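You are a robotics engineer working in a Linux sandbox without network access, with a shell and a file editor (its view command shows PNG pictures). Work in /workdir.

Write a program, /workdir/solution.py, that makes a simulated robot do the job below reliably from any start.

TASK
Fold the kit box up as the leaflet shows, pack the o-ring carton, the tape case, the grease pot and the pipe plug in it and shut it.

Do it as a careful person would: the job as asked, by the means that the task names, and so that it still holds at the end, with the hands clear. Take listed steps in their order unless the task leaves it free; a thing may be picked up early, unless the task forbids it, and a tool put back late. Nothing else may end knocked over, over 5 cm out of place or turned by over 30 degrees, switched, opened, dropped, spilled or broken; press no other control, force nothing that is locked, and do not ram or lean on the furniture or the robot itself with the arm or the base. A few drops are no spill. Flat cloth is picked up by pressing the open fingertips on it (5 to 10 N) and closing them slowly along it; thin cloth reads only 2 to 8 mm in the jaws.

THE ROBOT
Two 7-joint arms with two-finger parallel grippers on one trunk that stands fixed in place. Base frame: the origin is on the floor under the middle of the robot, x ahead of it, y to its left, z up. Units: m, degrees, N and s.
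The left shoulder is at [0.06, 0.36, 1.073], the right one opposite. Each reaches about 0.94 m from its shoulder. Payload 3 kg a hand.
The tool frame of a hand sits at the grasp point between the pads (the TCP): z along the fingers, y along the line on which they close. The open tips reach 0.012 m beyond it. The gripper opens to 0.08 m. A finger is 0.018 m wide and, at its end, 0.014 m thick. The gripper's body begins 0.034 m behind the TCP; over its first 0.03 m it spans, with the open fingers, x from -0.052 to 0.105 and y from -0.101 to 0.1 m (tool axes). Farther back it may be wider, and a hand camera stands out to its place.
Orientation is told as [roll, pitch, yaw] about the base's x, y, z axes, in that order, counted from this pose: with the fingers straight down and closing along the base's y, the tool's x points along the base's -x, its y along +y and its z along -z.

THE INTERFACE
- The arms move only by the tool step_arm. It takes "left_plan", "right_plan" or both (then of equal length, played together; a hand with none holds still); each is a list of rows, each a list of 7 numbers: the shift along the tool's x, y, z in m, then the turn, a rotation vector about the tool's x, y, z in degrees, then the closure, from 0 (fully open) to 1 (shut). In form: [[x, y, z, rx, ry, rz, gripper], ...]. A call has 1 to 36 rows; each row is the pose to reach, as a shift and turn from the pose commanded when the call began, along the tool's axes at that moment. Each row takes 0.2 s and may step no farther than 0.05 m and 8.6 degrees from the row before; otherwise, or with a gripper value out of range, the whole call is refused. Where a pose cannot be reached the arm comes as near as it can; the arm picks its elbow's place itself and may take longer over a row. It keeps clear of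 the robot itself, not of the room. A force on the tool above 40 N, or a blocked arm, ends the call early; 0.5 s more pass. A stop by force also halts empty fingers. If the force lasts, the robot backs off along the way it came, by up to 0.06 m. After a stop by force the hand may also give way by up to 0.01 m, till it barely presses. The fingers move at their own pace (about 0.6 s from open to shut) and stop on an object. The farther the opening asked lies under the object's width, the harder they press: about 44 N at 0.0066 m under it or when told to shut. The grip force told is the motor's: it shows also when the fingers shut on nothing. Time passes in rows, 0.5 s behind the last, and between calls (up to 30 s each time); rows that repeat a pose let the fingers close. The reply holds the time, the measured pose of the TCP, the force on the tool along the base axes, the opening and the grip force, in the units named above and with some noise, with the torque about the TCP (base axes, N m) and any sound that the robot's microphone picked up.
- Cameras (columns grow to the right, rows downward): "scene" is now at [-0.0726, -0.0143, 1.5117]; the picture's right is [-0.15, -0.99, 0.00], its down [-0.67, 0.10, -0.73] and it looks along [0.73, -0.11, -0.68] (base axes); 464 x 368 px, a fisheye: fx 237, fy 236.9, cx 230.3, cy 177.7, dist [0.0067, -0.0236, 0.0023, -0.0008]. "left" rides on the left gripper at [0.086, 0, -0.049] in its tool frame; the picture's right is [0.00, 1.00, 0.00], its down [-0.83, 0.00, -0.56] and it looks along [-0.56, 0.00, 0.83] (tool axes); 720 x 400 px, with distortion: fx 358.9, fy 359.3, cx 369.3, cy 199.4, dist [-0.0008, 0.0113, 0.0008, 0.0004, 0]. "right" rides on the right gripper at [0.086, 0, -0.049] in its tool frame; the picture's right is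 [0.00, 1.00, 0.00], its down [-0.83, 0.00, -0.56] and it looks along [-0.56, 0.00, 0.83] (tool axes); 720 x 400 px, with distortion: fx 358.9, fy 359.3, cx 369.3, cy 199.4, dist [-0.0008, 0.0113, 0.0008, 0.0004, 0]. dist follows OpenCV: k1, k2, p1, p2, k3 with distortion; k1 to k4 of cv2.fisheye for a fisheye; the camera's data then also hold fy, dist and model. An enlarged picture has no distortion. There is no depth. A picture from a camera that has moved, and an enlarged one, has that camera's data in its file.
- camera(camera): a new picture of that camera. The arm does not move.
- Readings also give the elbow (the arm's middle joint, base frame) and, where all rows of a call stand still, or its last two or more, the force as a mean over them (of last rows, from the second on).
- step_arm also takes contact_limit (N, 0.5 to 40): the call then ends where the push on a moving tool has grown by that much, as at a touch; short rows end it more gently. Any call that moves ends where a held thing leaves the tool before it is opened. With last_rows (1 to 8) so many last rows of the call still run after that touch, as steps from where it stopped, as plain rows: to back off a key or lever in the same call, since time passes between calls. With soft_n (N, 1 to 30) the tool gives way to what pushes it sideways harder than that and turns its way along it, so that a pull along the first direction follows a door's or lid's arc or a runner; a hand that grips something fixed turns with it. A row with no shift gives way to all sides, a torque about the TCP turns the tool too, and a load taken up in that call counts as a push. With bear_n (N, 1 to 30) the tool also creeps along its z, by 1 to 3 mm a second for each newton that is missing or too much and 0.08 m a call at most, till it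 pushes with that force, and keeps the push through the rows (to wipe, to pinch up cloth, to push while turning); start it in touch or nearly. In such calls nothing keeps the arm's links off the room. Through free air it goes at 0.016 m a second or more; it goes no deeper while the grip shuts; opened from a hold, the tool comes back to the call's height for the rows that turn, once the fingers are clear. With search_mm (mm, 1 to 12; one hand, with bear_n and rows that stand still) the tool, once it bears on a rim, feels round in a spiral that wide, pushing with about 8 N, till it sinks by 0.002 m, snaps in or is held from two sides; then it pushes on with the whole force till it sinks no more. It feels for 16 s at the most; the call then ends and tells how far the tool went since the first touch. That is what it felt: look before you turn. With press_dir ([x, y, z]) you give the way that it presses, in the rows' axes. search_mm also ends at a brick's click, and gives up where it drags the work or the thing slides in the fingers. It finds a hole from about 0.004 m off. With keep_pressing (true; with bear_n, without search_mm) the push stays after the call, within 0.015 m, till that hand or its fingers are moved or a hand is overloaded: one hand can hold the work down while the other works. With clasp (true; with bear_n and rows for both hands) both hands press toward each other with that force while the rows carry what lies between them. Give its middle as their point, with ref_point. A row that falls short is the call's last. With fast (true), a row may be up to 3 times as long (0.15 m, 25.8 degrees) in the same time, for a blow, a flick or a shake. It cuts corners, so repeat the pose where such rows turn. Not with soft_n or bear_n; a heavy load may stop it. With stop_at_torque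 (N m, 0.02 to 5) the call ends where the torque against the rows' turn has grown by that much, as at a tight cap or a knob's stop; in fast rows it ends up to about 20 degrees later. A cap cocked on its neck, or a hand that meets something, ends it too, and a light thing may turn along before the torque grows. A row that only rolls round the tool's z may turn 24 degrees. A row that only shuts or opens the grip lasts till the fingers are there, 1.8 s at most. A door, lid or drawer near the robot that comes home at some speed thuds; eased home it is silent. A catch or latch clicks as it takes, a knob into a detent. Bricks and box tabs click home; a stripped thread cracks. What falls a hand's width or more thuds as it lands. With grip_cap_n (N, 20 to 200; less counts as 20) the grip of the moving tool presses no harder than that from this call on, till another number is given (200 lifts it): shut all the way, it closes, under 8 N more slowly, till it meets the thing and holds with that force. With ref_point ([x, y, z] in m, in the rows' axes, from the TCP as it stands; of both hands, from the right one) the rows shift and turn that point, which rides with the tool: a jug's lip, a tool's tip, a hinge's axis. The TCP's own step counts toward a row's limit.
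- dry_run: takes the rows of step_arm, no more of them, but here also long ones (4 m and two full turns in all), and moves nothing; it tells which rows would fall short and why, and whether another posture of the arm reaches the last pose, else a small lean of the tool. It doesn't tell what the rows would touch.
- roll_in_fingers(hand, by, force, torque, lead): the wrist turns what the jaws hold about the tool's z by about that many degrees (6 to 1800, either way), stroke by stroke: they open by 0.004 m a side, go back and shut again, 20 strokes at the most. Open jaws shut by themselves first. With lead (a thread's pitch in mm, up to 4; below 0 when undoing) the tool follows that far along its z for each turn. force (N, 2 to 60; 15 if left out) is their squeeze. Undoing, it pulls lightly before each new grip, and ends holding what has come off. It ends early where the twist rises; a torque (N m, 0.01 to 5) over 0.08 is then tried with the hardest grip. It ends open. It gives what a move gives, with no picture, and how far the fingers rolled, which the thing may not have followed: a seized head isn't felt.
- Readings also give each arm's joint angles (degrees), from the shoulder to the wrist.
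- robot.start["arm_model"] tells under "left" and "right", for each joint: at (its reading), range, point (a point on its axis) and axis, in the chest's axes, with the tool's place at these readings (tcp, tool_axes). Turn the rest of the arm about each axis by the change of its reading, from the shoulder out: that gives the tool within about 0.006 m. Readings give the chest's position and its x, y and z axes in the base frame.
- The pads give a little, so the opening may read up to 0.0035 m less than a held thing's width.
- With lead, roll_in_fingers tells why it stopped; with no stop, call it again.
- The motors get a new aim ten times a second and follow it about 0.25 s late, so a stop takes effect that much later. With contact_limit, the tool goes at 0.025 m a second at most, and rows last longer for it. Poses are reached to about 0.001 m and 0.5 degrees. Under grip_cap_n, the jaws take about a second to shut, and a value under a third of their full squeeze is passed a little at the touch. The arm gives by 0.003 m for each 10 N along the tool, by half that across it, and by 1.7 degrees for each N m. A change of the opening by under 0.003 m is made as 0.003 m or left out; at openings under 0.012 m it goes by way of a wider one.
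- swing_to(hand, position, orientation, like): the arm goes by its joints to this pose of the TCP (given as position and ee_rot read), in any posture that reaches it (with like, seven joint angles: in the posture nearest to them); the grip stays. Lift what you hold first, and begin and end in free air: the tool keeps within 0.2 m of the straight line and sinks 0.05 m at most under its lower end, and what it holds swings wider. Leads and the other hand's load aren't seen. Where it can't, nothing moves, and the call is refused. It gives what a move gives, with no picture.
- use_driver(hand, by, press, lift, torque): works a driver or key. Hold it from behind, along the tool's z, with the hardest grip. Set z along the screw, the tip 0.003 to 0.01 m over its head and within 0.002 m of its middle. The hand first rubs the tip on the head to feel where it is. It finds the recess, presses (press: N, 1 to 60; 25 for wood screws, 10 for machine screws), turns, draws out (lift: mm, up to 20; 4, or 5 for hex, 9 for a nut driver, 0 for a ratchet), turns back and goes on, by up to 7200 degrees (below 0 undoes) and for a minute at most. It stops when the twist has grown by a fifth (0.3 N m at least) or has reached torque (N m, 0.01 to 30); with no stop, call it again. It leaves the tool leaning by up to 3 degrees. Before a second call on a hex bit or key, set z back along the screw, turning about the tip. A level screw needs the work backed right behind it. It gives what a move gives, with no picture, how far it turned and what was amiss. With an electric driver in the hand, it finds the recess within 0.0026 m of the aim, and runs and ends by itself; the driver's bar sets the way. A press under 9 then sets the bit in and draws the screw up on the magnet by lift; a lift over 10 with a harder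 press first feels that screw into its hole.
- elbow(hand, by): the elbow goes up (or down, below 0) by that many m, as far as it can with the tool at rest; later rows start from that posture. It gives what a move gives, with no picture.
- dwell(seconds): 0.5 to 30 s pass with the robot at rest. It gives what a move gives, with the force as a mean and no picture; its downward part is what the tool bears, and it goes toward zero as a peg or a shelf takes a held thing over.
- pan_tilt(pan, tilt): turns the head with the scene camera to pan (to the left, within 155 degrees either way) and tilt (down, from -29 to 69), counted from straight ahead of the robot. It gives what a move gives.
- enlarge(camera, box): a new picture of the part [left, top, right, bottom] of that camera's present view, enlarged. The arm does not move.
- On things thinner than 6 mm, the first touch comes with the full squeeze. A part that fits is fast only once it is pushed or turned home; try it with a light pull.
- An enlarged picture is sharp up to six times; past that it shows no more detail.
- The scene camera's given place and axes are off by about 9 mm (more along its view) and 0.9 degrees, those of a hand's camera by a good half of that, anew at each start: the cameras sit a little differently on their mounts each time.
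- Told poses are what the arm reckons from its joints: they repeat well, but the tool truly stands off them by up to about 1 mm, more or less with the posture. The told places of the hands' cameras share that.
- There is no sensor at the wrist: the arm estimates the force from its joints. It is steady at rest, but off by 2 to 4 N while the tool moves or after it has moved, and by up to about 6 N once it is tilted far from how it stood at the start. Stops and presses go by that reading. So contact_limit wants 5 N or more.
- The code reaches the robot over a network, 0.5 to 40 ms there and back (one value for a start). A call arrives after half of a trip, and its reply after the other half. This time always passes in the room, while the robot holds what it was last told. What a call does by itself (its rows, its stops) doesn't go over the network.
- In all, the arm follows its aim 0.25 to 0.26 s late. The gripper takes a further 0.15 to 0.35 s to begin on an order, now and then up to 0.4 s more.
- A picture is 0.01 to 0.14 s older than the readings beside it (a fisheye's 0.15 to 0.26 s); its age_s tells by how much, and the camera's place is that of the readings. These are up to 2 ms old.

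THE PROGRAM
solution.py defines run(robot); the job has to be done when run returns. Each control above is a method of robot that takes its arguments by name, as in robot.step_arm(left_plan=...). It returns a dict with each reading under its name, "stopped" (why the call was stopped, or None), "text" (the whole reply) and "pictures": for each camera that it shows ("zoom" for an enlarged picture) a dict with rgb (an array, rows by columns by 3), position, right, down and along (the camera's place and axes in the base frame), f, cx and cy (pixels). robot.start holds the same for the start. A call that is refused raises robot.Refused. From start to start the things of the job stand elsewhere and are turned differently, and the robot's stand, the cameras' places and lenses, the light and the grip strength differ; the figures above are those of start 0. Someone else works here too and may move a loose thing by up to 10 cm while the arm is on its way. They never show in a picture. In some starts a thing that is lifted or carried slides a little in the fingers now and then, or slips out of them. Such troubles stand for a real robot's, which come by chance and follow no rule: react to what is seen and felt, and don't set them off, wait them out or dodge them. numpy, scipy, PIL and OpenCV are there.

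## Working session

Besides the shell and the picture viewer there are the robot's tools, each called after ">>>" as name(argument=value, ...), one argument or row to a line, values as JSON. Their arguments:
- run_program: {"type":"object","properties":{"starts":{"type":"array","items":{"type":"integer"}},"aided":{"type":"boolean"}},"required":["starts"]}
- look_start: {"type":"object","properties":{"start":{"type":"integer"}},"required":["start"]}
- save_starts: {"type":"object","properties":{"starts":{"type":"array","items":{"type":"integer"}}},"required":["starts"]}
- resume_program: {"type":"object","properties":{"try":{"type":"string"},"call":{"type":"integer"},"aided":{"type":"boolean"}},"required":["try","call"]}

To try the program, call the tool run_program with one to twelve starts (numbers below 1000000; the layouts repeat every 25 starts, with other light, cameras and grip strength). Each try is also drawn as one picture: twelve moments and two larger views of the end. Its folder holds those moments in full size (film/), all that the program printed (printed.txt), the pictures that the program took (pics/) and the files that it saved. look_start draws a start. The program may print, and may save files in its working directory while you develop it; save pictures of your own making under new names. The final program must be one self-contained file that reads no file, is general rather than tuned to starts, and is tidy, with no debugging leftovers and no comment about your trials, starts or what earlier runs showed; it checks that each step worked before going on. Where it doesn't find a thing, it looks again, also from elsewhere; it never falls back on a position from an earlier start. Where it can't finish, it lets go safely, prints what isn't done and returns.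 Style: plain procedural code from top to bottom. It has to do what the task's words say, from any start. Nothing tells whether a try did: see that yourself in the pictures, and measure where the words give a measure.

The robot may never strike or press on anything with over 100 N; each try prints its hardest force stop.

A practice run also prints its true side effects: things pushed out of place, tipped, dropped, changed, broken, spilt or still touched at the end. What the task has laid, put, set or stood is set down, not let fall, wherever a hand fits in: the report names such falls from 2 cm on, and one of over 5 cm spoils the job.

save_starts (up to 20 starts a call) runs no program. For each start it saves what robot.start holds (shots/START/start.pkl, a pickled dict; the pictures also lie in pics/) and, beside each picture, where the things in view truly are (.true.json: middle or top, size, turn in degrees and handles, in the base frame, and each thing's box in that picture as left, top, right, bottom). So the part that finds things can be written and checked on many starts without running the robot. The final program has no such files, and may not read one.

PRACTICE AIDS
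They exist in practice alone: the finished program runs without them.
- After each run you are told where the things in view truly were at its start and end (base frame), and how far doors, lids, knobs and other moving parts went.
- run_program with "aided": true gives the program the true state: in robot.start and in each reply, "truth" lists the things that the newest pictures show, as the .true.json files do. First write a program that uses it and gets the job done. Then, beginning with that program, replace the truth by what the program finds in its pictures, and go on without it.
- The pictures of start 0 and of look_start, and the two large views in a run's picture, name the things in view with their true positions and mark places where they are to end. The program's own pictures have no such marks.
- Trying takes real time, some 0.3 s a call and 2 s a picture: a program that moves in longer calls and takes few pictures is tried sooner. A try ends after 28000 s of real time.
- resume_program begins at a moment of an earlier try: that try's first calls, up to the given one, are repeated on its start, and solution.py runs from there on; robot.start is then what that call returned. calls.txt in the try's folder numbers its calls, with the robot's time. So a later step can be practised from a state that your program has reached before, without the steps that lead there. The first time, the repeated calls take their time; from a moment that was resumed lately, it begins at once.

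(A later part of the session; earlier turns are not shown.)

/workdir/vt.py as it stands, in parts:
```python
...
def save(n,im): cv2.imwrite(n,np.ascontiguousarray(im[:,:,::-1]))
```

View /workdir/mont087_in.png

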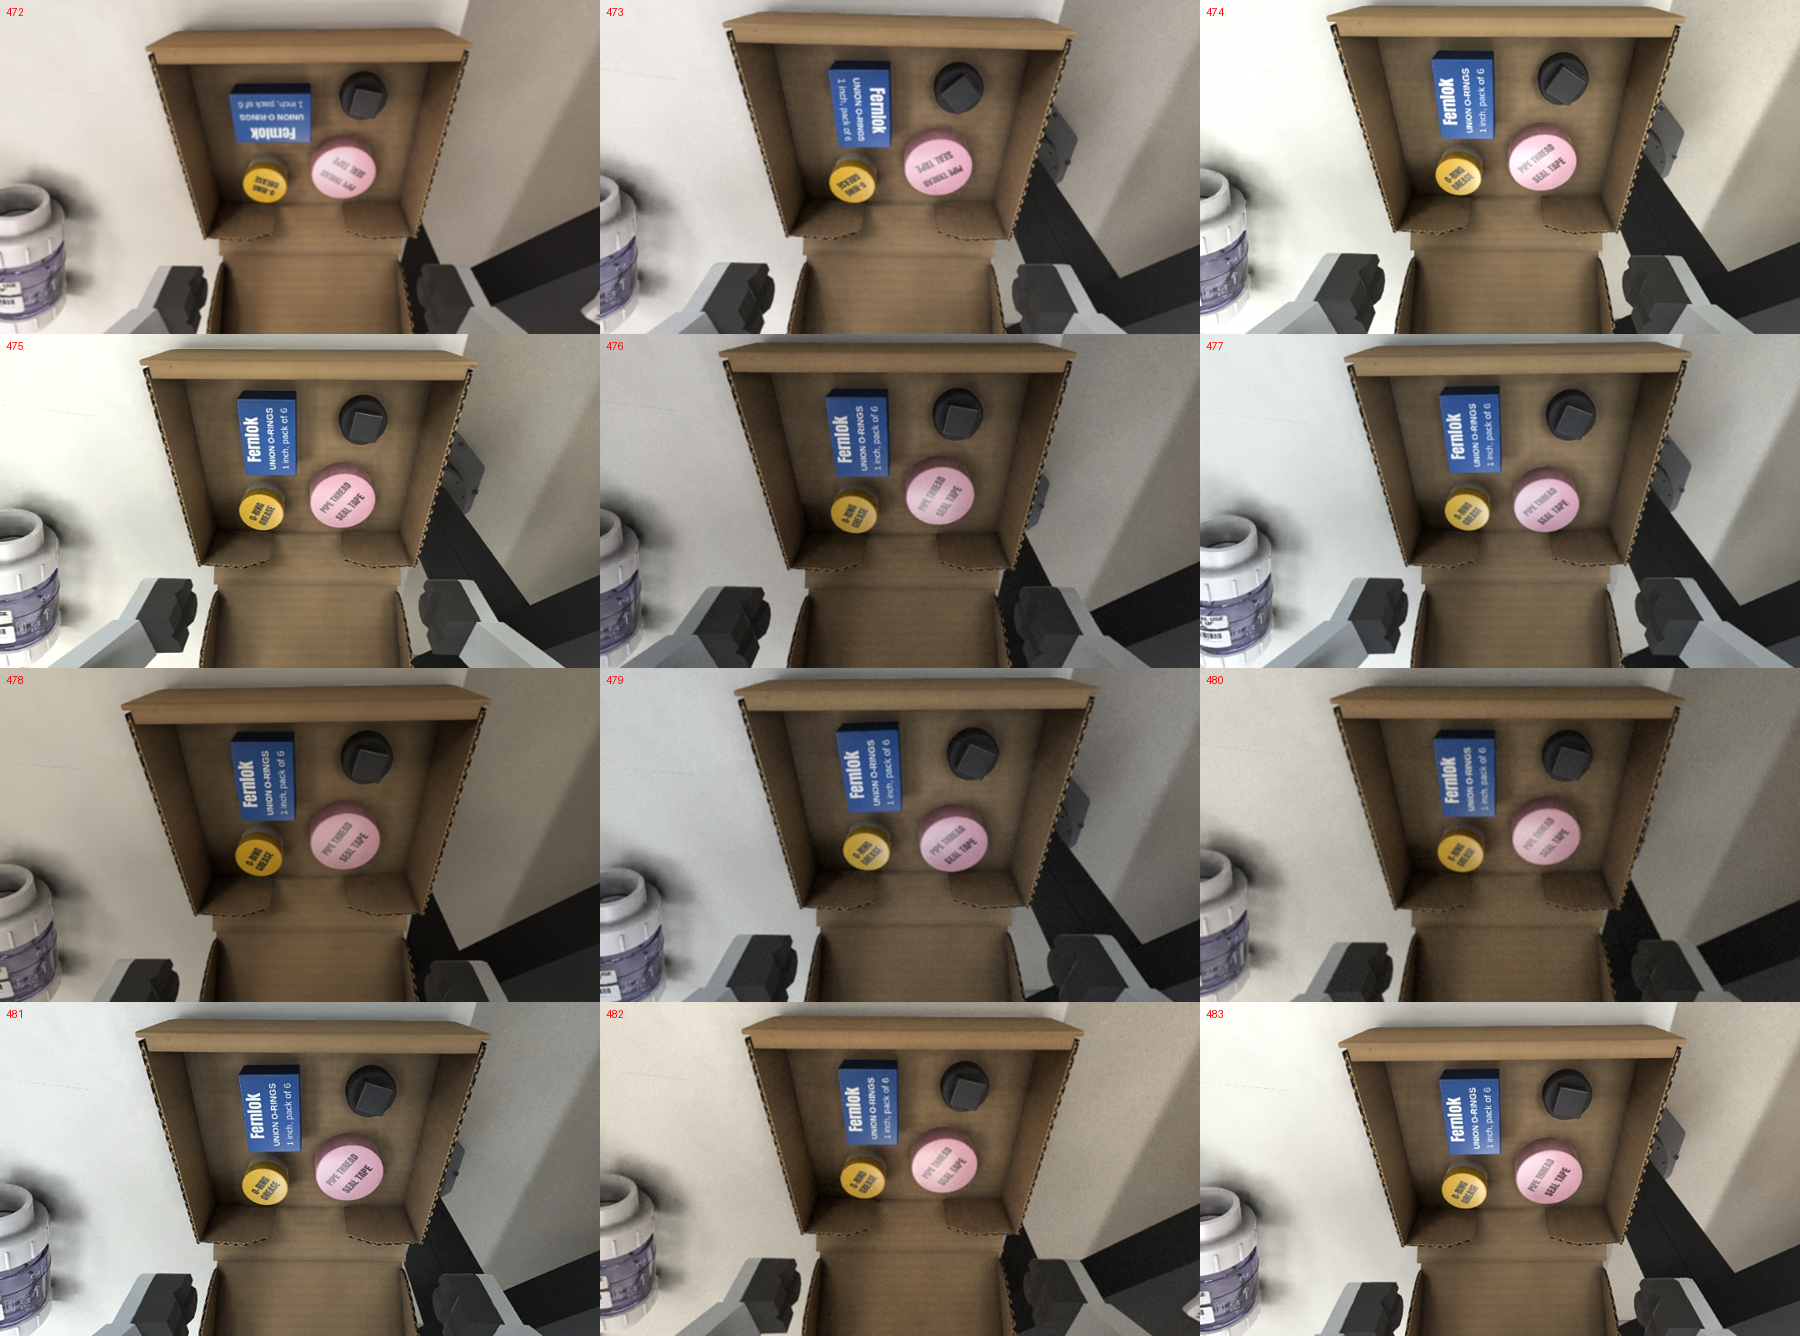

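View /workdir/mont087_shut.png

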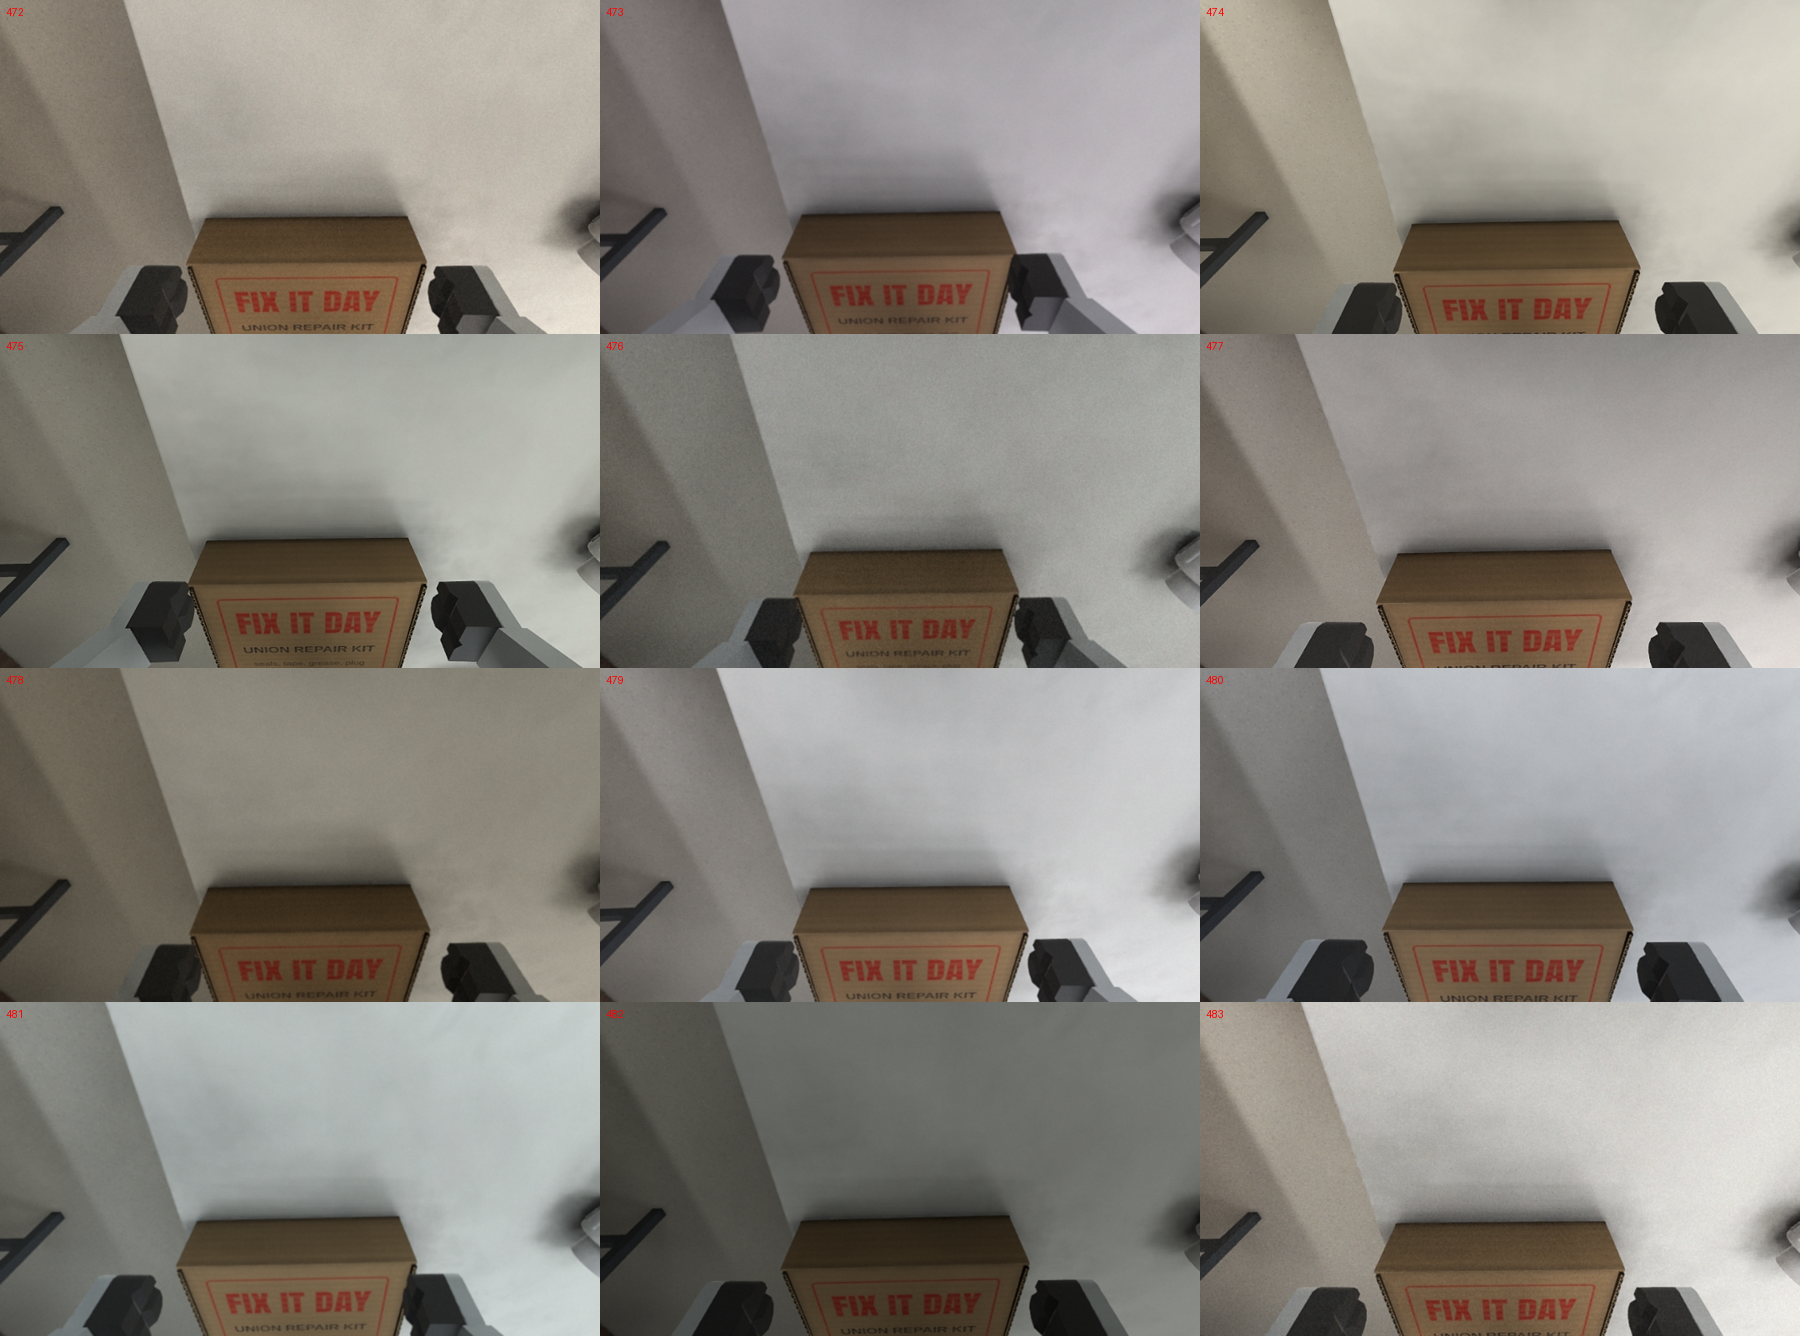

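```bash
cd /workdir && for s in 478 479 482 477; do echo "== $s"; awk '$1>=84 && $1<=125 {printf "%s:%s:%s  ", $1,$2,$4}' runs/087_start$s/calls.txt; echo; done; echo; grep -n "^def \|^class \|open(\|import " solution.py | tr '\n' ';' | cut -c1-6000; echo; grep -niE "start [0-9]|trial|debug|run [0-9]|truth|earlier" solution.py; tail -n 110 solution.py
```

```text
== 478
84:221.2:step_arm  85:223.9:step_arm  86:231.7:step_arm  87:237.6:step_arm  88:237.6:camera  89:237.7:camera  90:239.6:step_arm  91:239.7:camera  92:239.7:camera  93:242.9:step_arm  94:250.6:step_arm  95:253.2:step_arm  96:253.2:camera  97:256.4:step_arm  98:257.5:step_arm  99:260.0:step_arm  100:261.2:step_arm  101:263.9:step_arm  102:264.7:elbow  103:265.6:elbow  104:265.6:camera  105:265.6:camera  106:269.2:step_arm  107:269.2:camera  108:269.3:camera  109:272.5:step_arm  110:280.2:step_arm  111:282.7:step_arm  112:282.8:camera  113:288.5:step_arm  114:288.6:camera  115:288.6:camera  116:292.2:step_arm  117:292.2:camera  118:292.3:camera  119:297.0:step_arm  120:302.1:step_arm  121:310.5:step_arm  122:318.2:step_arm  123:322.1:step_arm  124:322.1:camera  125:322.2:camera  
== 479
84:230.0:step_arm  85:237.7:step_arm  86:240.3:step_arm  87:240.3:camera  88:246.1:step_arm  89:246.1:camera  90:246.2:camera  91:249.0:step_arm  92:250.5:step_arm  93:253.0:step_arm  94:254.2:step_arm  95:256.9:step_arm  96:257.7:elbow  97:258.6:elbow  98:258.6:camera  99:258.7:camera  100:262.3:step_arm  101:262.3:camera  102:262.4:camera  103:265.5:step_arm  104:273.3:step_arm  105:275.8:step_arm  106:275.8:camera  107:281.6:step_arm  108:281.7:camera  109:281.7:camera  110:285.3:step_arm  111:285.3:camera  112:285.4:camera  113:290.1:step_arm  114:295.3:step_arm  115:303.4:step_arm  116:311.2:step_arm  117:314.8:step_arm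  118:314.9:camera  119:314.9:camera  120:317.5:step_arm  121:317.6:camera  122:319.9:step_arm  123:319.9:camera  124:322.2:step_arm  125:323.9:step_arm  
== 482
84:228.5:step_arm  85:236.2:step_arm  86:238.8:step_arm  87:238.8:camera  88:244.6:step_arm  89:244.6:camera  90:244.6:camera  91:248.1:step_arm  92:248.2:camera  93:248.2:camera  94:253.1:step_arm  95:256.3:step_arm  96:259.2:step_arm  97:260.4:step_arm  98:262.5:step_arm  99:263.6:step_arm  100:267.6:step_arm  101:268.4:elbow  102:269.2:elbow  103:269.3:camera  104:269.3:camera  105:277.9:step_arm  106:278.0:camera  107:278.0:camera  108:281.6:step_arm  109:281.6:camera  110:281.7:camera  111:286.1:step_arm  112:291.4:step_arm  113:299.7:step_arm  114:307.4:step_arm  115:311.3:step_arm  116:311.3:camera  117:311.4:camera  118:314.8:step_arm  119:314.8:camera  120:317.1:step_arm  121:317.1:camera  122:319.3:step_arm  123:320.8:step_arm  124:324.5:step_arm  125:326.9:step_arm  
== 477
84:206.4:step_arm  85:210.1:step_arm  86:213.4:step_arm  87:221.4:step_arm  88:221.4:camera  89:223.8:step_arm  90:223.9:camera  91:223.9:camera  92:227.5:step_arm  93:235.2:step_arm  94:237.9:step_arm  95:245.6:step_arm  96:251.3:step_arm  97:251.4:camera  98:251.4:camera  99:254.9:step_arm  100:254.9:camera  101:255.0:camera  102:258.1:step_arm  103:265.8:step_arm  104:268.5:step_arm  105:276.2:step_arm  106:282.0:step_arm  107:282.0:camera  108:282.0:camera  109:284.2:step_arm  110:284.2:camera  111:284.2:camera  112:287.3:step_arm  113:290.2:step_arm  114:293.2:step_arm  115:294.4:step_arm  116:296.9:step_arm  117:298.1:step_arm  118:301.5:step_arm  119:302.3:elbow  120:305.7:swing_to  121:306.5:elbow  122:306.5:camera  123:306.6:camera  124:310.1:step_arm  125:310.1:camera  

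7:from types import SimpleNamespace;9:import cv2;10:import numpy as np;11:from scipy.ndimage import map_coordinates;12:from scipy.spatial.transform import Rotation;22:class Trouble(Exception):;26:def need(condition, complaint):;33:def sin(a):;37:def cos(a):;41:def turned(xy, a):;45:def call(name, **arguments):;56:def pose(uv, w, yaw, lean=(0, 0), gap=80):;61:def to_base(p):;66:def to_frame(p):;71:def tool(p):;78:def measured(hand, near_yaw=0):;90:def opening(hand):;94:def at(hand):;99:def to(hand, goal, step=40, turn=8.3):;108:def shift(hand, uv=(0, 0), w=None, gap=None, step=40):;116:def stay(hand, rows=1):;120:def sync():;127:def over(hand, goal, height=85):;136:def press(hand, goal, newton):;143:def plan_rows(hand, poses):;153:def play(**options):;173:def go(**options):;177:def usual_posture(hand):;188:def both_sides(half):;192:def blank():;219:def within(outline, points):;226:def rim_points():;249:def spin(axis, a):;255:def placed(frame, angles):;265:def apart(frame, other):;273:def camera_place(picture):;281:def project(picture, points):;299:def on_level(picture, pixel, height):;306:def sample(image, pixels):;311:def top_view(picture, layer, xs, ys, height):;317:def develop(picture):;332:def balance(pictures):;342:def photo(camera):;348:def edge_points(picture, frame, angles, chosen):;359:def edges_in_view(picture, frame, angles, chosen, outline):;381:def edge_drop(picture, pixels, normals, offsets):;389:def match_edges(picture, frame, angles, reach):;404:def misfit(pictures, matches, frame, angles):;411:def support(pictures, frame, angles):;417:def unpack(x, angles, loose, mounts):;423:def fit_box(pictures, frame, angles, mounts=(), reaches=(8, 5, 3, 2, 2)):;446:def edge_contrast(picture, pixels, normals):;457:def scan_angle(pictures, frame, angles, name, low, high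):;474:def search_box(pictures, angles, middle, radius, turns):;496:def search_nearby(pictures, angles):;500:def judge(pictures, guess):;513:def look(hands=HANDS, otherwise=None, least=0.35):;532:def corner_at(pictures, middle, a):;554:def find_corner(pictures, frame):;571:def find_tray(picture):;581:def colour_masks(picture, name):;596:def blobs(picture, name):;614:def thing_size(name, roll):;620:def thing_shape(name, roll, turn, view):;636:def middle_of(contour):;641:def find_thing(picture, name, near, radius, tumbled):;666:def angle(name):;670:def home():;676:def find_blank():;689:def bearing(place):;694:def viewing_pose(place):;703:def before_box(distance, v=0):;707:def survey():;732:def drag():;760:def slide_home():;768:def approach(left, right):;789:def job(holder, hold, crease, out, length, pry_yaw, bite=7.5, yaw=90, lean=8, last=170):;804:def pry_pose(fold, x, w):;809:def ramp_pose(fold, a, back=0):;821:def hover(fold):;826:def hold_down(fold, newton):;835:def pry(fold):;853:def fold_over(fold):;868:def fold_panel(name):;895:def flap_pose(a):;901:def fold_flap():;933:def ear_pose(ear, a, back=0):;942:def fold_ears():;980:def across_pose(x, w, lean, gap):;986:def raising_pose(a):;993:def rolling_pose(a, gap):;999:def pitching_pose(a, gap=0):;1005:def raise_front_wall():;1030:def roll_front_wall():;1056:def seat_tabs():;1084:def fold_front_wall():;1108:def lid_point(wall, total, radius=143):;1113:def lid_pose(wall, total, radius, back=0):;1119:def flap_grip(total, lean, gap=0, out=20):;1125:def wall_grip(gap):;1129:def pinch_wall():;1140:def leave_wall():;1147:def swing_lid(total, lean):;1155:def lift_lid():;1178:def get_behind_lid():;1185:def fold_back_wall():;1213:def closing_pose(total):;1217:def shut():;1261:def stretch(p):;1268:def grip_pose(place, yaw, gap):;1275:def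 outside(places):;1281:def hindrance(p, name):;1294:def plan_grip(name):;1313:def spot(picture, name, near, radius, tumbled=False):;1324:def seen_in_box(name):;1334:def seek(name):;1354:def back_from(grip, height):;1359:def aim_at(name):;1373:def pick(name, grip, between):;1388:def hanging_pose(uv, height, grip, across, tilt):;1395:def carry(name, between):;1405:def move_in(name, grip, between, across):;1434:def pack(name):;1448:def let_go():;1466:def take_stock():;1492:def persist(step, *arguments):;1523:def run(robot):;

    play(contact_limit=10 + tilt / 3)
    S["taken_at"] = None
    shift("right", gap=between + 8)
    stay("right", 4)
    shift("right", w=90, step=25)
    go(grip_cap_n=200)


def pack(name):
    """Put a thing in its place in the box. One that has fallen in stays where the fingers cannot get round it."""
    if S["attempt"] or name not in S["things"]:
        seek(name)
    grip, between, across = aim_at(name)
    if outside(grip[:2]) > 0 or hindrance(grip, name) < 8 and S["attempt"] < 3:
        pick(name, grip, between)
        move_in(name, grip, between, across)
    need(seen_in_box(name), f"the {name} is not in the box")
    S["packed"].append(name)


# ---------------------------------------------------------------- the job

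def let_go():
    """Put back what is carried, open both hands a little and take them up."""
    S["queue"] = {hand: [] for hand in HANDS}
    if S["taken_at"] is not None and opening("right") > 20:
        place = to_frame(np.append(S["taken_at"][:6], 0))
        over("right", place, 90)
        shift("right", w=place[2] + 15, step=20)
        play()
        to("right", place, 3)
        play(contact_limit=10)
    S["taken_at"] = None
    for hand in HANDS:
        shift(hand, gap=min(opening(hand) + 14, 80))
        stay(hand, 4)
        shift(hand, w=max(at(hand)[2], 100), step=15)
    play(grip_cap_n=200)


def take_stock():
    """Look the box over from high above, and bring it back if it has left its working place.
    The hands draw apart one at a time, since the left wrist may lie under the right forearm."""
    for hand in HANDS:
        shift(hand, w=210)
    play()
    for hand, u in (("right", 190), ("left", -200)):
        shift(hand, w=210)
        shift(hand, (u - at(hand)[0], 0))
        play()
    to("left", pose((-200, 0), 210, 0))
    to("right", pose((70, 0), 210, 180))
    go()
    for hand in HANDS:
        usual_posture(hand)
    look()
    if angle("back wall") + angle("lid") < 10 and apart(S["frame"], home()) > 25:
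        drag()
    elif angle("lid") < 30 and apart(S["frame"], home()) > 50:
        over("right", wall_grip(36))
        pinch_wall()
        leave_wall()
        go()
        look()


def persist(step, *arguments):
    """Try a step up to seven times, letting go and looking the box over after each failure."""
    for attempt in range(7):
        S["attempt"] = attempt
        try:
            if attempt and S["corner"] is not None:
                take_stock()
            return step(*arguments)
        except (Trouble, ValueError) as trouble:
            complaint = str(trouble)
            let_go()
    raise Trouble(complaint)


STEPS = [
    ("find the blank", find_blank),
    ("measure its place", survey),
    ("slide it into reach", drag),
    ("fold up the right side wall", fold_panel, "right side"),
    ("fold up the left side wall", fold_panel, "left side"),
    ("fold in the ears", fold_ears),
    ("roll the front wall over them", fold_front_wall),
    ("fold up the lid's right wing", fold_panel, "right wing"),
    ("fold up the lid's left wing", fold_panel, "left wing"),
    ("fold up the lid's flap", fold_flap),
    ("fold up the back wall", fold_back_wall),
    *[("pack the " + name, pack, name) for name in THINGS],
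    ("shut the lid", shut),
]


def run(robot):
    cameras = ("scene", *HANDS)
    S.update(robot=robot, reply=robot.start, queue={hand: [] for hand in HANDS}, frame=np.zeros(3), angles={}, watched=[],
             mount={c: np.zeros(6) for c in cameras}, white={c: np.ones(3) for c in cameras},
             corner=None, tray=None, clicks=0, things={}, packed=[], taken_at=None)
    S["aim"] = {hand: measured(hand) for hand in HANDS}
    for k, (_, step, *arguments) in enumerate(STEPS):
        try:
            persist(step, *arguments)
        except Trouble as trouble:
            print(f"Stopped, since {trouble}. Not done: {'; '.join(later[0] for later in STEPS[k:])}.")
            return
    print("The box is folded, packed and shut.")
```

```bash
cd /workdir && cat > /tmp/mont087b.py <<'E'
import glob,os
from PIL import Image, ImageDraw
rows=[]
for s,c in ((477,119),(478,102),(479,96),(482,101)):
    fs=sorted(glob.glob(f'runs/087_start{s}/pics/*.png'))
    print(s,[os.path.basename(f) for f in fs])
E
python3 /tmp/mont087b.py; ls runs/087_start477/film; cat runs/087_start478/pics/$(ls runs/087_start478/pics | grep json | sed -n 20p)
```

```text
477 ['000_left.png', '000_right.png', '000_scene.png', '001_scene.png', '002_left.png', '003_right.png', '006_left.png', '007_right.png', '009_right.png', '012_left.png', '013_right.png', '017_left.png', '018_right.png', '022_left.png', '023_right.png', '025_left.png', '027_right.png', '036_left.png', '037_right.png', '041_left.png', '042_right.png', '058_left.png', '059_right.png', '063_left.png', '064_right.png', '068_left.png', '069_right.png', '071_left.png', '072_right.png', '078_left.png', '079_right.png', '082_left.png', '083_right.png', '094_left.png', '095_right.png', '097_left.png', '098_right.png', '102_left.png',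 '103_right.png', '114_right.png', '116_left.png', '117_right.png', '125_left.png', '126_right.png', '128_left.png', '129_right.png', '137_left.png', '138_right.png', '140_left.png', '141_right.png', '153_left.png', '154_right.png', '156_left.png', '157_right.png', '162_left.png', '165_left.png', '166_right.png', '168_left.png', '169_right.png', '176_left.png', '177_right.png', '179_right.png', '181_right.png', '187_left.png', '188_right.png', '193_right.png', '195_right.png', '201_left.png', '202_right.png', '207_right.png', '209_right.png', '215_left.png', '216_right.png', '221_right.png', '223_right.png', '229_left.png', '230_right.png', '235_right.png', '238_right.png', '244_left.png', '245_right.png']
478 ['000_left.png', '000_right.png', '000_scene.png', '001_scene.png', '002_left.png', '003_right.png', '005_left.png', '006_right.png', '009_right.png', '011_left.png', '012_right.png', '016_left.png', '017_right.png', '021_left.png', '022_right.png', '026_left.png', '027_right.png', '029_left.png', '030_right.png', '040_left.png', '041_right.png', '045_left.png', '046_right.png', '055_left.png', '056_right.png', '058_left.png', '059_right.png', '070_left.png', '071_right.png', '074_left.png', '075_right.png', '079_left.png', '080_right.png', '089_right.png', '092_left.png', '093_right.png', '101_left.png', '102_right.png', '104_left.png', '105_right.png', '113_left.png', '114_right.png', '116_left.png', '117_right.png', '122_left.png', '131_left.png', '132_right.png', '134_left.png', '135_right.png', '140_left.png', '142_left.png', '143_right.png', '145_left.png', '146_right.png', '154_left.png', '155_right.png', '157_right.png', '159_right.png', '165_left.png', '166_right.png', '171_right.png', '173_right.png', '179_left.png', '180_right.png', '185_right.png', '187_right.png',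 '193_left.png', '194_right.png', '199_right.png', '201_right.png', '207_left.png', '208_right.png', '213_right.png', '216_right.png', '222_left.png', '223_right.png']
479 ['000_left.png', '000_right.png', '000_scene.png', '001_scene.png', '002_left.png', '003_right.png', '006_left.png', '007_right.png', '009_right.png', '012_left.png', '013_right.png', '017_left.png', '018_right.png', '021_left.png', '022_right.png', '031_left.png', '032_right.png', '036_left.png', '037_right.png', '046_left.png', '047_right.png', '049_left.png', '050_right.png', '061_left.png', '062_right.png', '065_left.png', '066_right.png', '070_left.png', '071_right.png', '079_right.png', '081_left.png', '082_right.png', '090_left.png', '091_right.png', '093_left.png', '094_right.png', '102_left.png', '103_right.png', '105_left.png', '106_right.png', '111_left.png', '113_left.png', '114_right.png', '123_left.png', '124_right.png', '126_left.png', '127_right.png', '132_left.png', '135_left.png', '136_right.png', '138_left.png', '139_right.png', '146_left.png', '147_right.png', '149_right.png', '152_right.png', '157_left.png', '158_right.png', '164_right.png', '166_right.png', '172_left.png', '173_right.png', '178_right.png', '180_right.png', '186_left.png', '187_right.png', '192_right.png', '194_right.png', '200_left.png', '201_right.png', '206_right.png', '209_right.png', '215_left.png', '216_right.png']
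482 ['000_left.png', '000_right.png', '000_scene.png', '001_scene.png', '002_left.png', '003_right.png', '006_left.png', '007_right.png', '009_right.png', '011_left.png', '012_right.png', '016_left.png', '017_right.png', '019_left.png', '020_right.png', '030_left.png', '031_right.png', '035_left.png', '036_right.png', '045_left.png', '046_right.png', '048_left.png', '049_right.png', '060_left.png', '061_right.png', '064_left.png', '065_right.png', '069_left.png', '070_right.png', '078_right.png', '080_left.png', '081_right.png', '089_left.png', '090_right.png', '092_left.png', '093_right.png', '101_left.png', '102_right.png', '104_left.png', '105_right.png', '110_left.png', '112_left.png', '113_right.png', '115_left.png', '116_right.png', '128_left.png', '129_right.png', '131_left.png', '132_right.png', '134_left.png', '135_right.png', '143_left.png', '144_right.png', '146_right.png', '148_right.png', '154_left.png', '155_right.png', '160_right.png', '162_right.png', '164_right.png', '166_right.png', '172_left.png', '173_right.png', '178_right.png', '181_right.png', '186_left.png', '187_right.png', '192_right.png', '195_right.png', '200_left.png', '201_right.png', '206_right.png', '209_right.png', '215_left.png', '216_right.png']
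00_0s.png
01_19s.png
02_40s.png
03_74s.png
04_106s.png
05_137s.png
06_163s.png
07_210s.png
08_266s.png
09_330s.png
10_392s.png
11_475s.png
{"position": [0.5251, -0.1007, 0.9326], "right": [-0.7205, 0.6935, -0.0002], "down": [0.6774, 0.7038, 0.214], "along": [0.1485, 0.154, -0.9768], "f": 358.9, "cx": 369.3, "cy": 199.4, "fy": 359.3, "dist": [-0.0008, 0.0113, 0.0008, 0.0004, 0], "model": "radial", "age_s": 0.05}
```

```bash
cd /workdir && sed -n 789,932p solution.py; sed -n 1334,1395p solution.py; cat > /tmp/mont087b.py <<'E'
from PIL import Image, ImageDraw
sel=[(477,'058_left'),(477,'059_right'),(477,'140_left'),(477,'153_left'),
     (478,'116_left'),(478,'122_left'),(478,'131_left'),(478,'132_right'),
     (479,'111_left'),(479,'113_left'),(479,'123_left'),(479,'124_right'),
     (482,'115_left'),(482,'128_left'),(482,'160_right'),(482,'162_right'),
     (482,'164_right'),(482,'166_right'),(482,'172_left'),(482,'173_right')]
M=Image.new('RGB',(4*480,5*267))
for k,(s,n) in enumerate(sel):
    im=Image.open(f'runs/087_start{s}/pics/{n}.png').convert('RGB').resize((480,267))
    ImageDraw.Draw(im).text((6,6),f'{s} {n}',fill=(255,0,0))
    M.paste(im,((k%4)*480,(k//4)*267))
M.save('/workdir/mont087_retry.png')
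E
python3 /tmp/mont087b.py
```

```text
def job(holder, hold, crease, out, length, pry_yaw, bite=7.5, yaw=90, lean=8, last=170):
    """How a flat panel is raised: one hand holds the card down, the other works at the panel's edge."""
    return SimpleNamespace(holder=holder, hold=hold, hand=HANDS[holder == "left"], crease=np.array(crease),
                           out=np.array(out), length=length, pry_yaw=pry_yaw, bite=bite, yaw=yaw, lean=lean, last=last)


FOLDS = {
    "right side": job("right", pose((26, -42), 0, 90, (0, -10), 60), (-26, 86.5), (0, 1), 47.8, 0, lean=22),
    "left side": job("left", pose((-26, 40), 0, -90, (0, 20), 60), (32, -86.5), (0, -1), 47.8, 180, bite=9),
    "right wing": job("right", pose((-175, -50), 0, 90, (0, -10), 50), (-230, 82), (0, 1), 40, 0, yaw=-90, lean=15, last=174),
    "left wing": job("left", pose((-228, 45), 0, -90, (0, 18), 40), (-183, -82), (0, -1), 40, 180, last=174),
    "flap": job("right", pose((-148, -54), 0, 90, (0, -5), 80), (-267.5, 40), (-1, 0), 40, -90, bite=10),
}


def pry_pose(fold, x, w):
    """The open hand with the lower corner of its outer pad at x, w from the crease."""
    return pose(fold.crease + fold.out * (x - 40), w + 1.6, fold.pry_yaw, fold.out * 2.3)


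def ramp_pose(fold, a, back=0):
    """The narrow side of the shut fingers behind a panel that stands at the angle a."""
    depth = np.interp(a, [40, 90], [9, 12])
    along = max(a, 90 - fold.lean)
    x = fold.length * cos(a) + 1.5 * sin(a) - depth * cos(along)
    w = 1.5 + fold.length * sin(a) - 1.5 * cos(a) - depth * sin(along)
    if a < 90:
        w = max(w, 1 + 18 * sin(fold.lean))
    return pose(fold.crease + fold.out * (x + 9 * cos(fold.lean) + back), w - 9 * sin(fold.lean), fold.yaw,
                fold.out * fold.lean, 0)


def hover(fold):
    goals = {fold.holder: fold.hold, fold.hand: pry_pose(fold, fold.length + 6, 0)}
    approach(goals["left"], goals["right"])


def hold_down(fold, newton):
    press(fold.holder, fold.hold, 19)
    stay(fold.holder, 2)
    go()
    force = S["reply"][fold.holder + "_contact_force"][2]
    need(force > 6, "the holding hand feels no card")
    shift(fold.holder, w=at(fold.holder)[2] - np.clip((newton - force) / 2.5, 0, 5), step=2)


def pry(fold):
    """Plan to raise a flat panel's edge off the table with the outer pad, in two strokes that meet the edge slowly."""
    hand, length, bite = fold.hand, fold.length, fold.bite + 0.7 * S["attempt"]
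    for x, w, step in ((length + 6, 10, 35), (length + 6, -0.7, 4), (length - bite, -0.4, 2)):
        to(hand, pry_pose(fold, x, w), step)
    stay(hand)
    for a in np.linspace(5, 26, 5):
        to(hand, pry_pose(fold, (length - bite) * cos(a), 0.7 + (length - bite) * sin(a)), 6)
    stay(hand)
    for x, w, step in ((length - 2, 9, 7), (length + 6, 4, 7), (length + 6, -0.2, 6), (length - bite + 1.5, 0.1, 2)):
        to(hand, pry_pose(fold, x, w), step)
    stay(hand)
    for a in np.linspace(12, 62, 8):
        squeeze = np.interp(a, [25, 55], [bite - 1.5, 1])
        to(hand, pry_pose(fold, length * cos(a) - squeeze, length * (sin(a) - sin(6)) - np.interp(a, [30, 60], [0, 3])), 8)
    stay(hand, 2)


def fold_over(fold):
    """Plan to fold a raised panel far past upright and to keep it there a while, so that it springs back to upright."""
    hand = fold.hand
    over(hand, ramp_pose(fold, 22, 10), 60)
    to(hand, ramp_pose(fold, 22, 10), 30)
    to(hand, ramp_pose(fold, 22), 7)
    for a in [*np.linspace(31, 130, 12), *np.linspace(130, fold.last, 9)[1:]]:
        to(hand, ramp_pose(fold, a))
    stay(hand, 15)
    for a in np.linspace(fold.last, 95, 5)[1:]:
        to(hand, ramp_pose(fold, a))
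    shift(hand, fold.out * 22, w=45, step=15)
    shift(hand, w=85)


def fold_panel(name):
    """Stand a side wall or a wing of the lid upright."""
    fold = FOLDS[name]
    ears = [other for other in PANELS if PANELS[other][0] == name]
    rest, least = (87, 66) if ears else (94, 86)
    S["watched"] = [(name, 0, 120)] + [(ear, -44, 10) for ear in ears]
    hover(fold)
    if angle(name) >= rest - 6:
        return
    hold_down(fold, 23)
    if angle(name) < 22:
        held_at = measured(fold.holder)[:2]
        pry(fold)
        to(fold.hand, pry_pose(fold, fold.length * cos(40), fold.length * sin(40) - 8), 10)
        to(fold.hand, pry_pose(fold, fold.length + 6, 14), 10)
        go()
        # The card creeps along with the holding hand while the other one pushes at it.
        S["frame"] = S["frame"] + (*measured(fold.holder)[:2] - held_at, 0)
    fold_over(fold)
    sync()
    shift(fold.holder, w=85)
    S["angles"].update({name: rest}, **{ear: -29 for ear in ears})
    go()
    look()
    need(angle(name) >= least, f"the {name} does not stand")


def flap_pose(a):
    """The left hand's outer pad behind the flap when that stands at the angle a."""
    x, w = turned((40, -1.5), a) - turned((np.interp(a, [60, 90], [8, 11]), 0), max(a, 90))
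    return pry_pose(FOLDS["flap"], x, w + 1.5)


def fold_flap():
    """Raise the lid's flap to a little short of upright, so that it will bear on the front wall from inside."""
    fold = FOLDS["flap"]
    S["watched"] = [("flap", 0, 120)]
    hover(fold)
    if angle("flap") >= 72:
        return
    hold_down(fold, 27)
    pry(fold)
    S["angles"]["flap"] = 50
    go()
    S["frame"], _, S["angles"] = judge([photo("left")], S["frame"])
    need(angle("flap") > 25, "the flap did not come off the table")
    for a in np.linspace(72, 153, 10):
        to("left", flap_pose(a))
    stay("left", 6)
    for a in np.linspace(153, 72, 5)[1:]:
        to("left", flap_pose(a))
    shift("left", w=85)
    sync()
    shift("right", w=85)
    S["angles"]["flap"] = 78
    go()
    look()
    need(angle("flap") >= 56, "the flap does not stand")


# ---------------------------------------------------------------- ears

EARS = {"left front ear": (1, -1), "right front ear": (1, 1), "right back ear": (-1, 1), "left back ear": (-1, -1)}


def seek(name):
    """Look for a thing where it was last seen or on the tray, then round about, toward the box and in it."""
    first = before_box(280) if S["tray"] is None else S["tray"]
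    if name in S["things"]:
        first = S["things"].pop(name).place
    if outside(first) < 0 and seen_in_box(name):
        return
    around = [first + turned((110, 0), a) for a in range(0, 360, 90)]
    for place in [first, *around, before_box(140), before_box(280), before_box(60, 160)]:
        over("right", viewing_pose(place))
        go()
        picture = photo("right")
        for other in THINGS:
            if other not in S["packed"]:
                spot(picture, other, place, 220, other == name and S["attempt"] > 0)
        if name in S["things"]:
            return
    need(seen_in_box(name), f"the {name} was not found")


def back_from(grip, height):
    """The pose this far back from a grip, in the box's frame."""
    return to_frame(grip + (*grip[4:6] * height / 70, height, 0, 0, 0, 0))


def aim_at(name):
    """Hover over a thing and look, till it stays where it is; gives the plan to take it. A thing in the box, or one
    that does not show from so near, is looked at from higher up."""
    for _ in range(4):
        grip, place = plan_grip(name)[0], S["things"][name].place
        over("right", back_from(grip, 70))
        go()
        if outside(place) < 0 or not spot(photo("right"), name, place, 130, S["attempt"] > 0):
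            seek(name)
        if np.linalg.norm(S["things"][name].place - place) < 8:
            return plan_grip(name)
    raise Trouble(f"the {name} keeps moving")


def pick(name, grip, between):
    """Feel down round a thing and close on it gently."""
    over("right", back_from(grip, 70))
    to("right", back_from(grip, S["things"][name].size[2] + 2), 20)
    go()
    to("right", to_frame(grip), 5)
    play(contact_limit=12)
    need(measured("right")[2] < grip[2] + 5, f"the fingers do not get round the {name}")
    shift("right", gap=0)
    stay("right", 8)
    go(grip_cap_n=20)
    need(abs(opening("right") - between) < 6, f"the {name} is not in the fingers")
    S["taken_at"] = grip


def hanging_pose(uv, height, grip, across, tilt):
    """The upright hand with the thing tilted by tilt and its low edge this high over where it lies at uv in the box."""
    held = np.array([-across / 2, grip[2] + 6.5 * cos(np.hypot(*grip[4:6])) - 3.5])
    u, w = turned(held, -tilt) + (across / 2, 3 - 6.5 + height)
    return pose(np.add(uv, (u, 0)), w, 180, gap=0)


def carry(name, between):
```

View /workdir/mont087_retry.png

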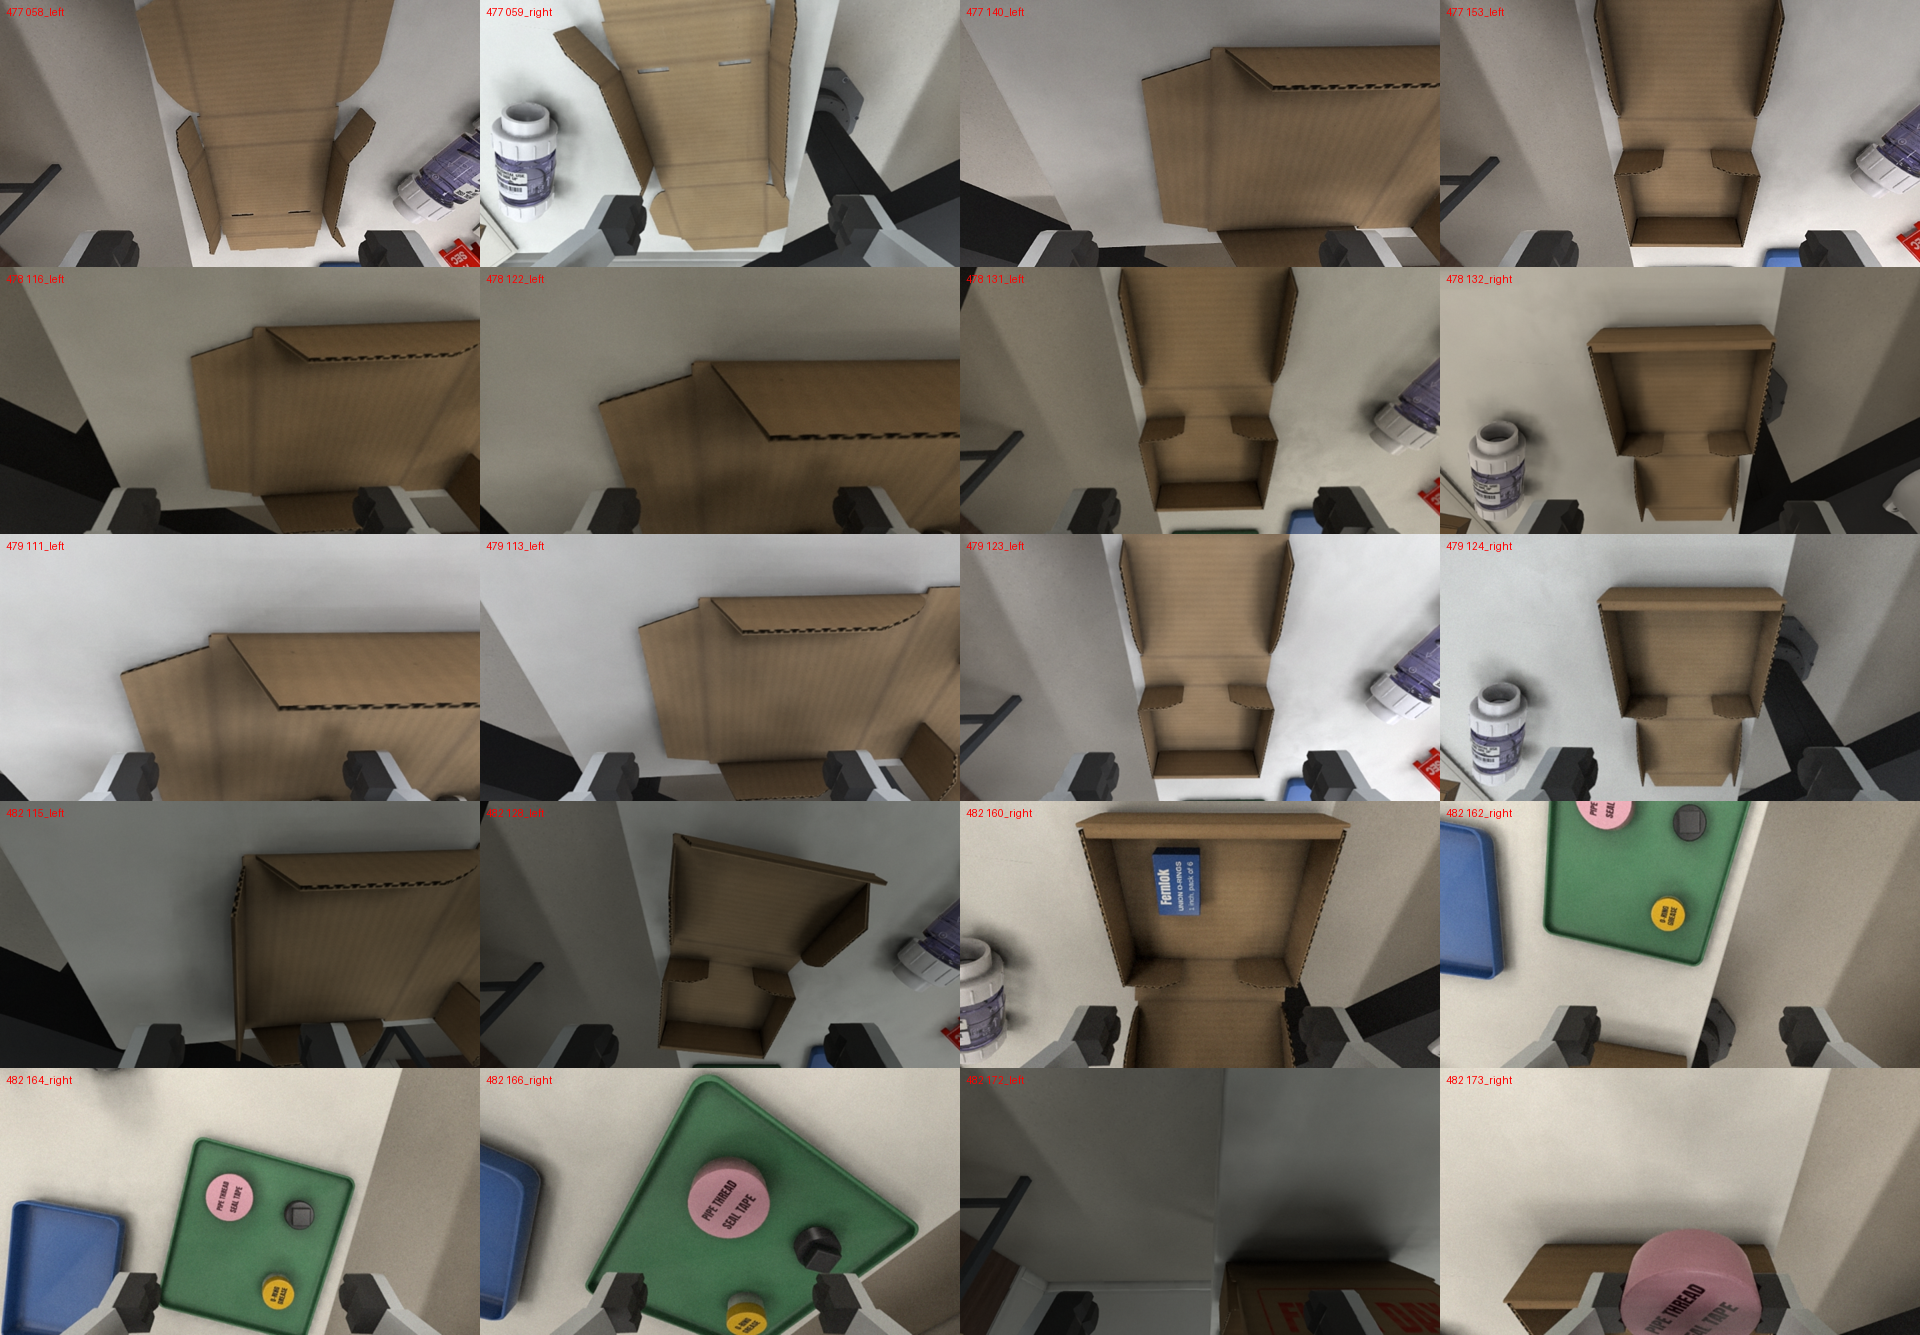

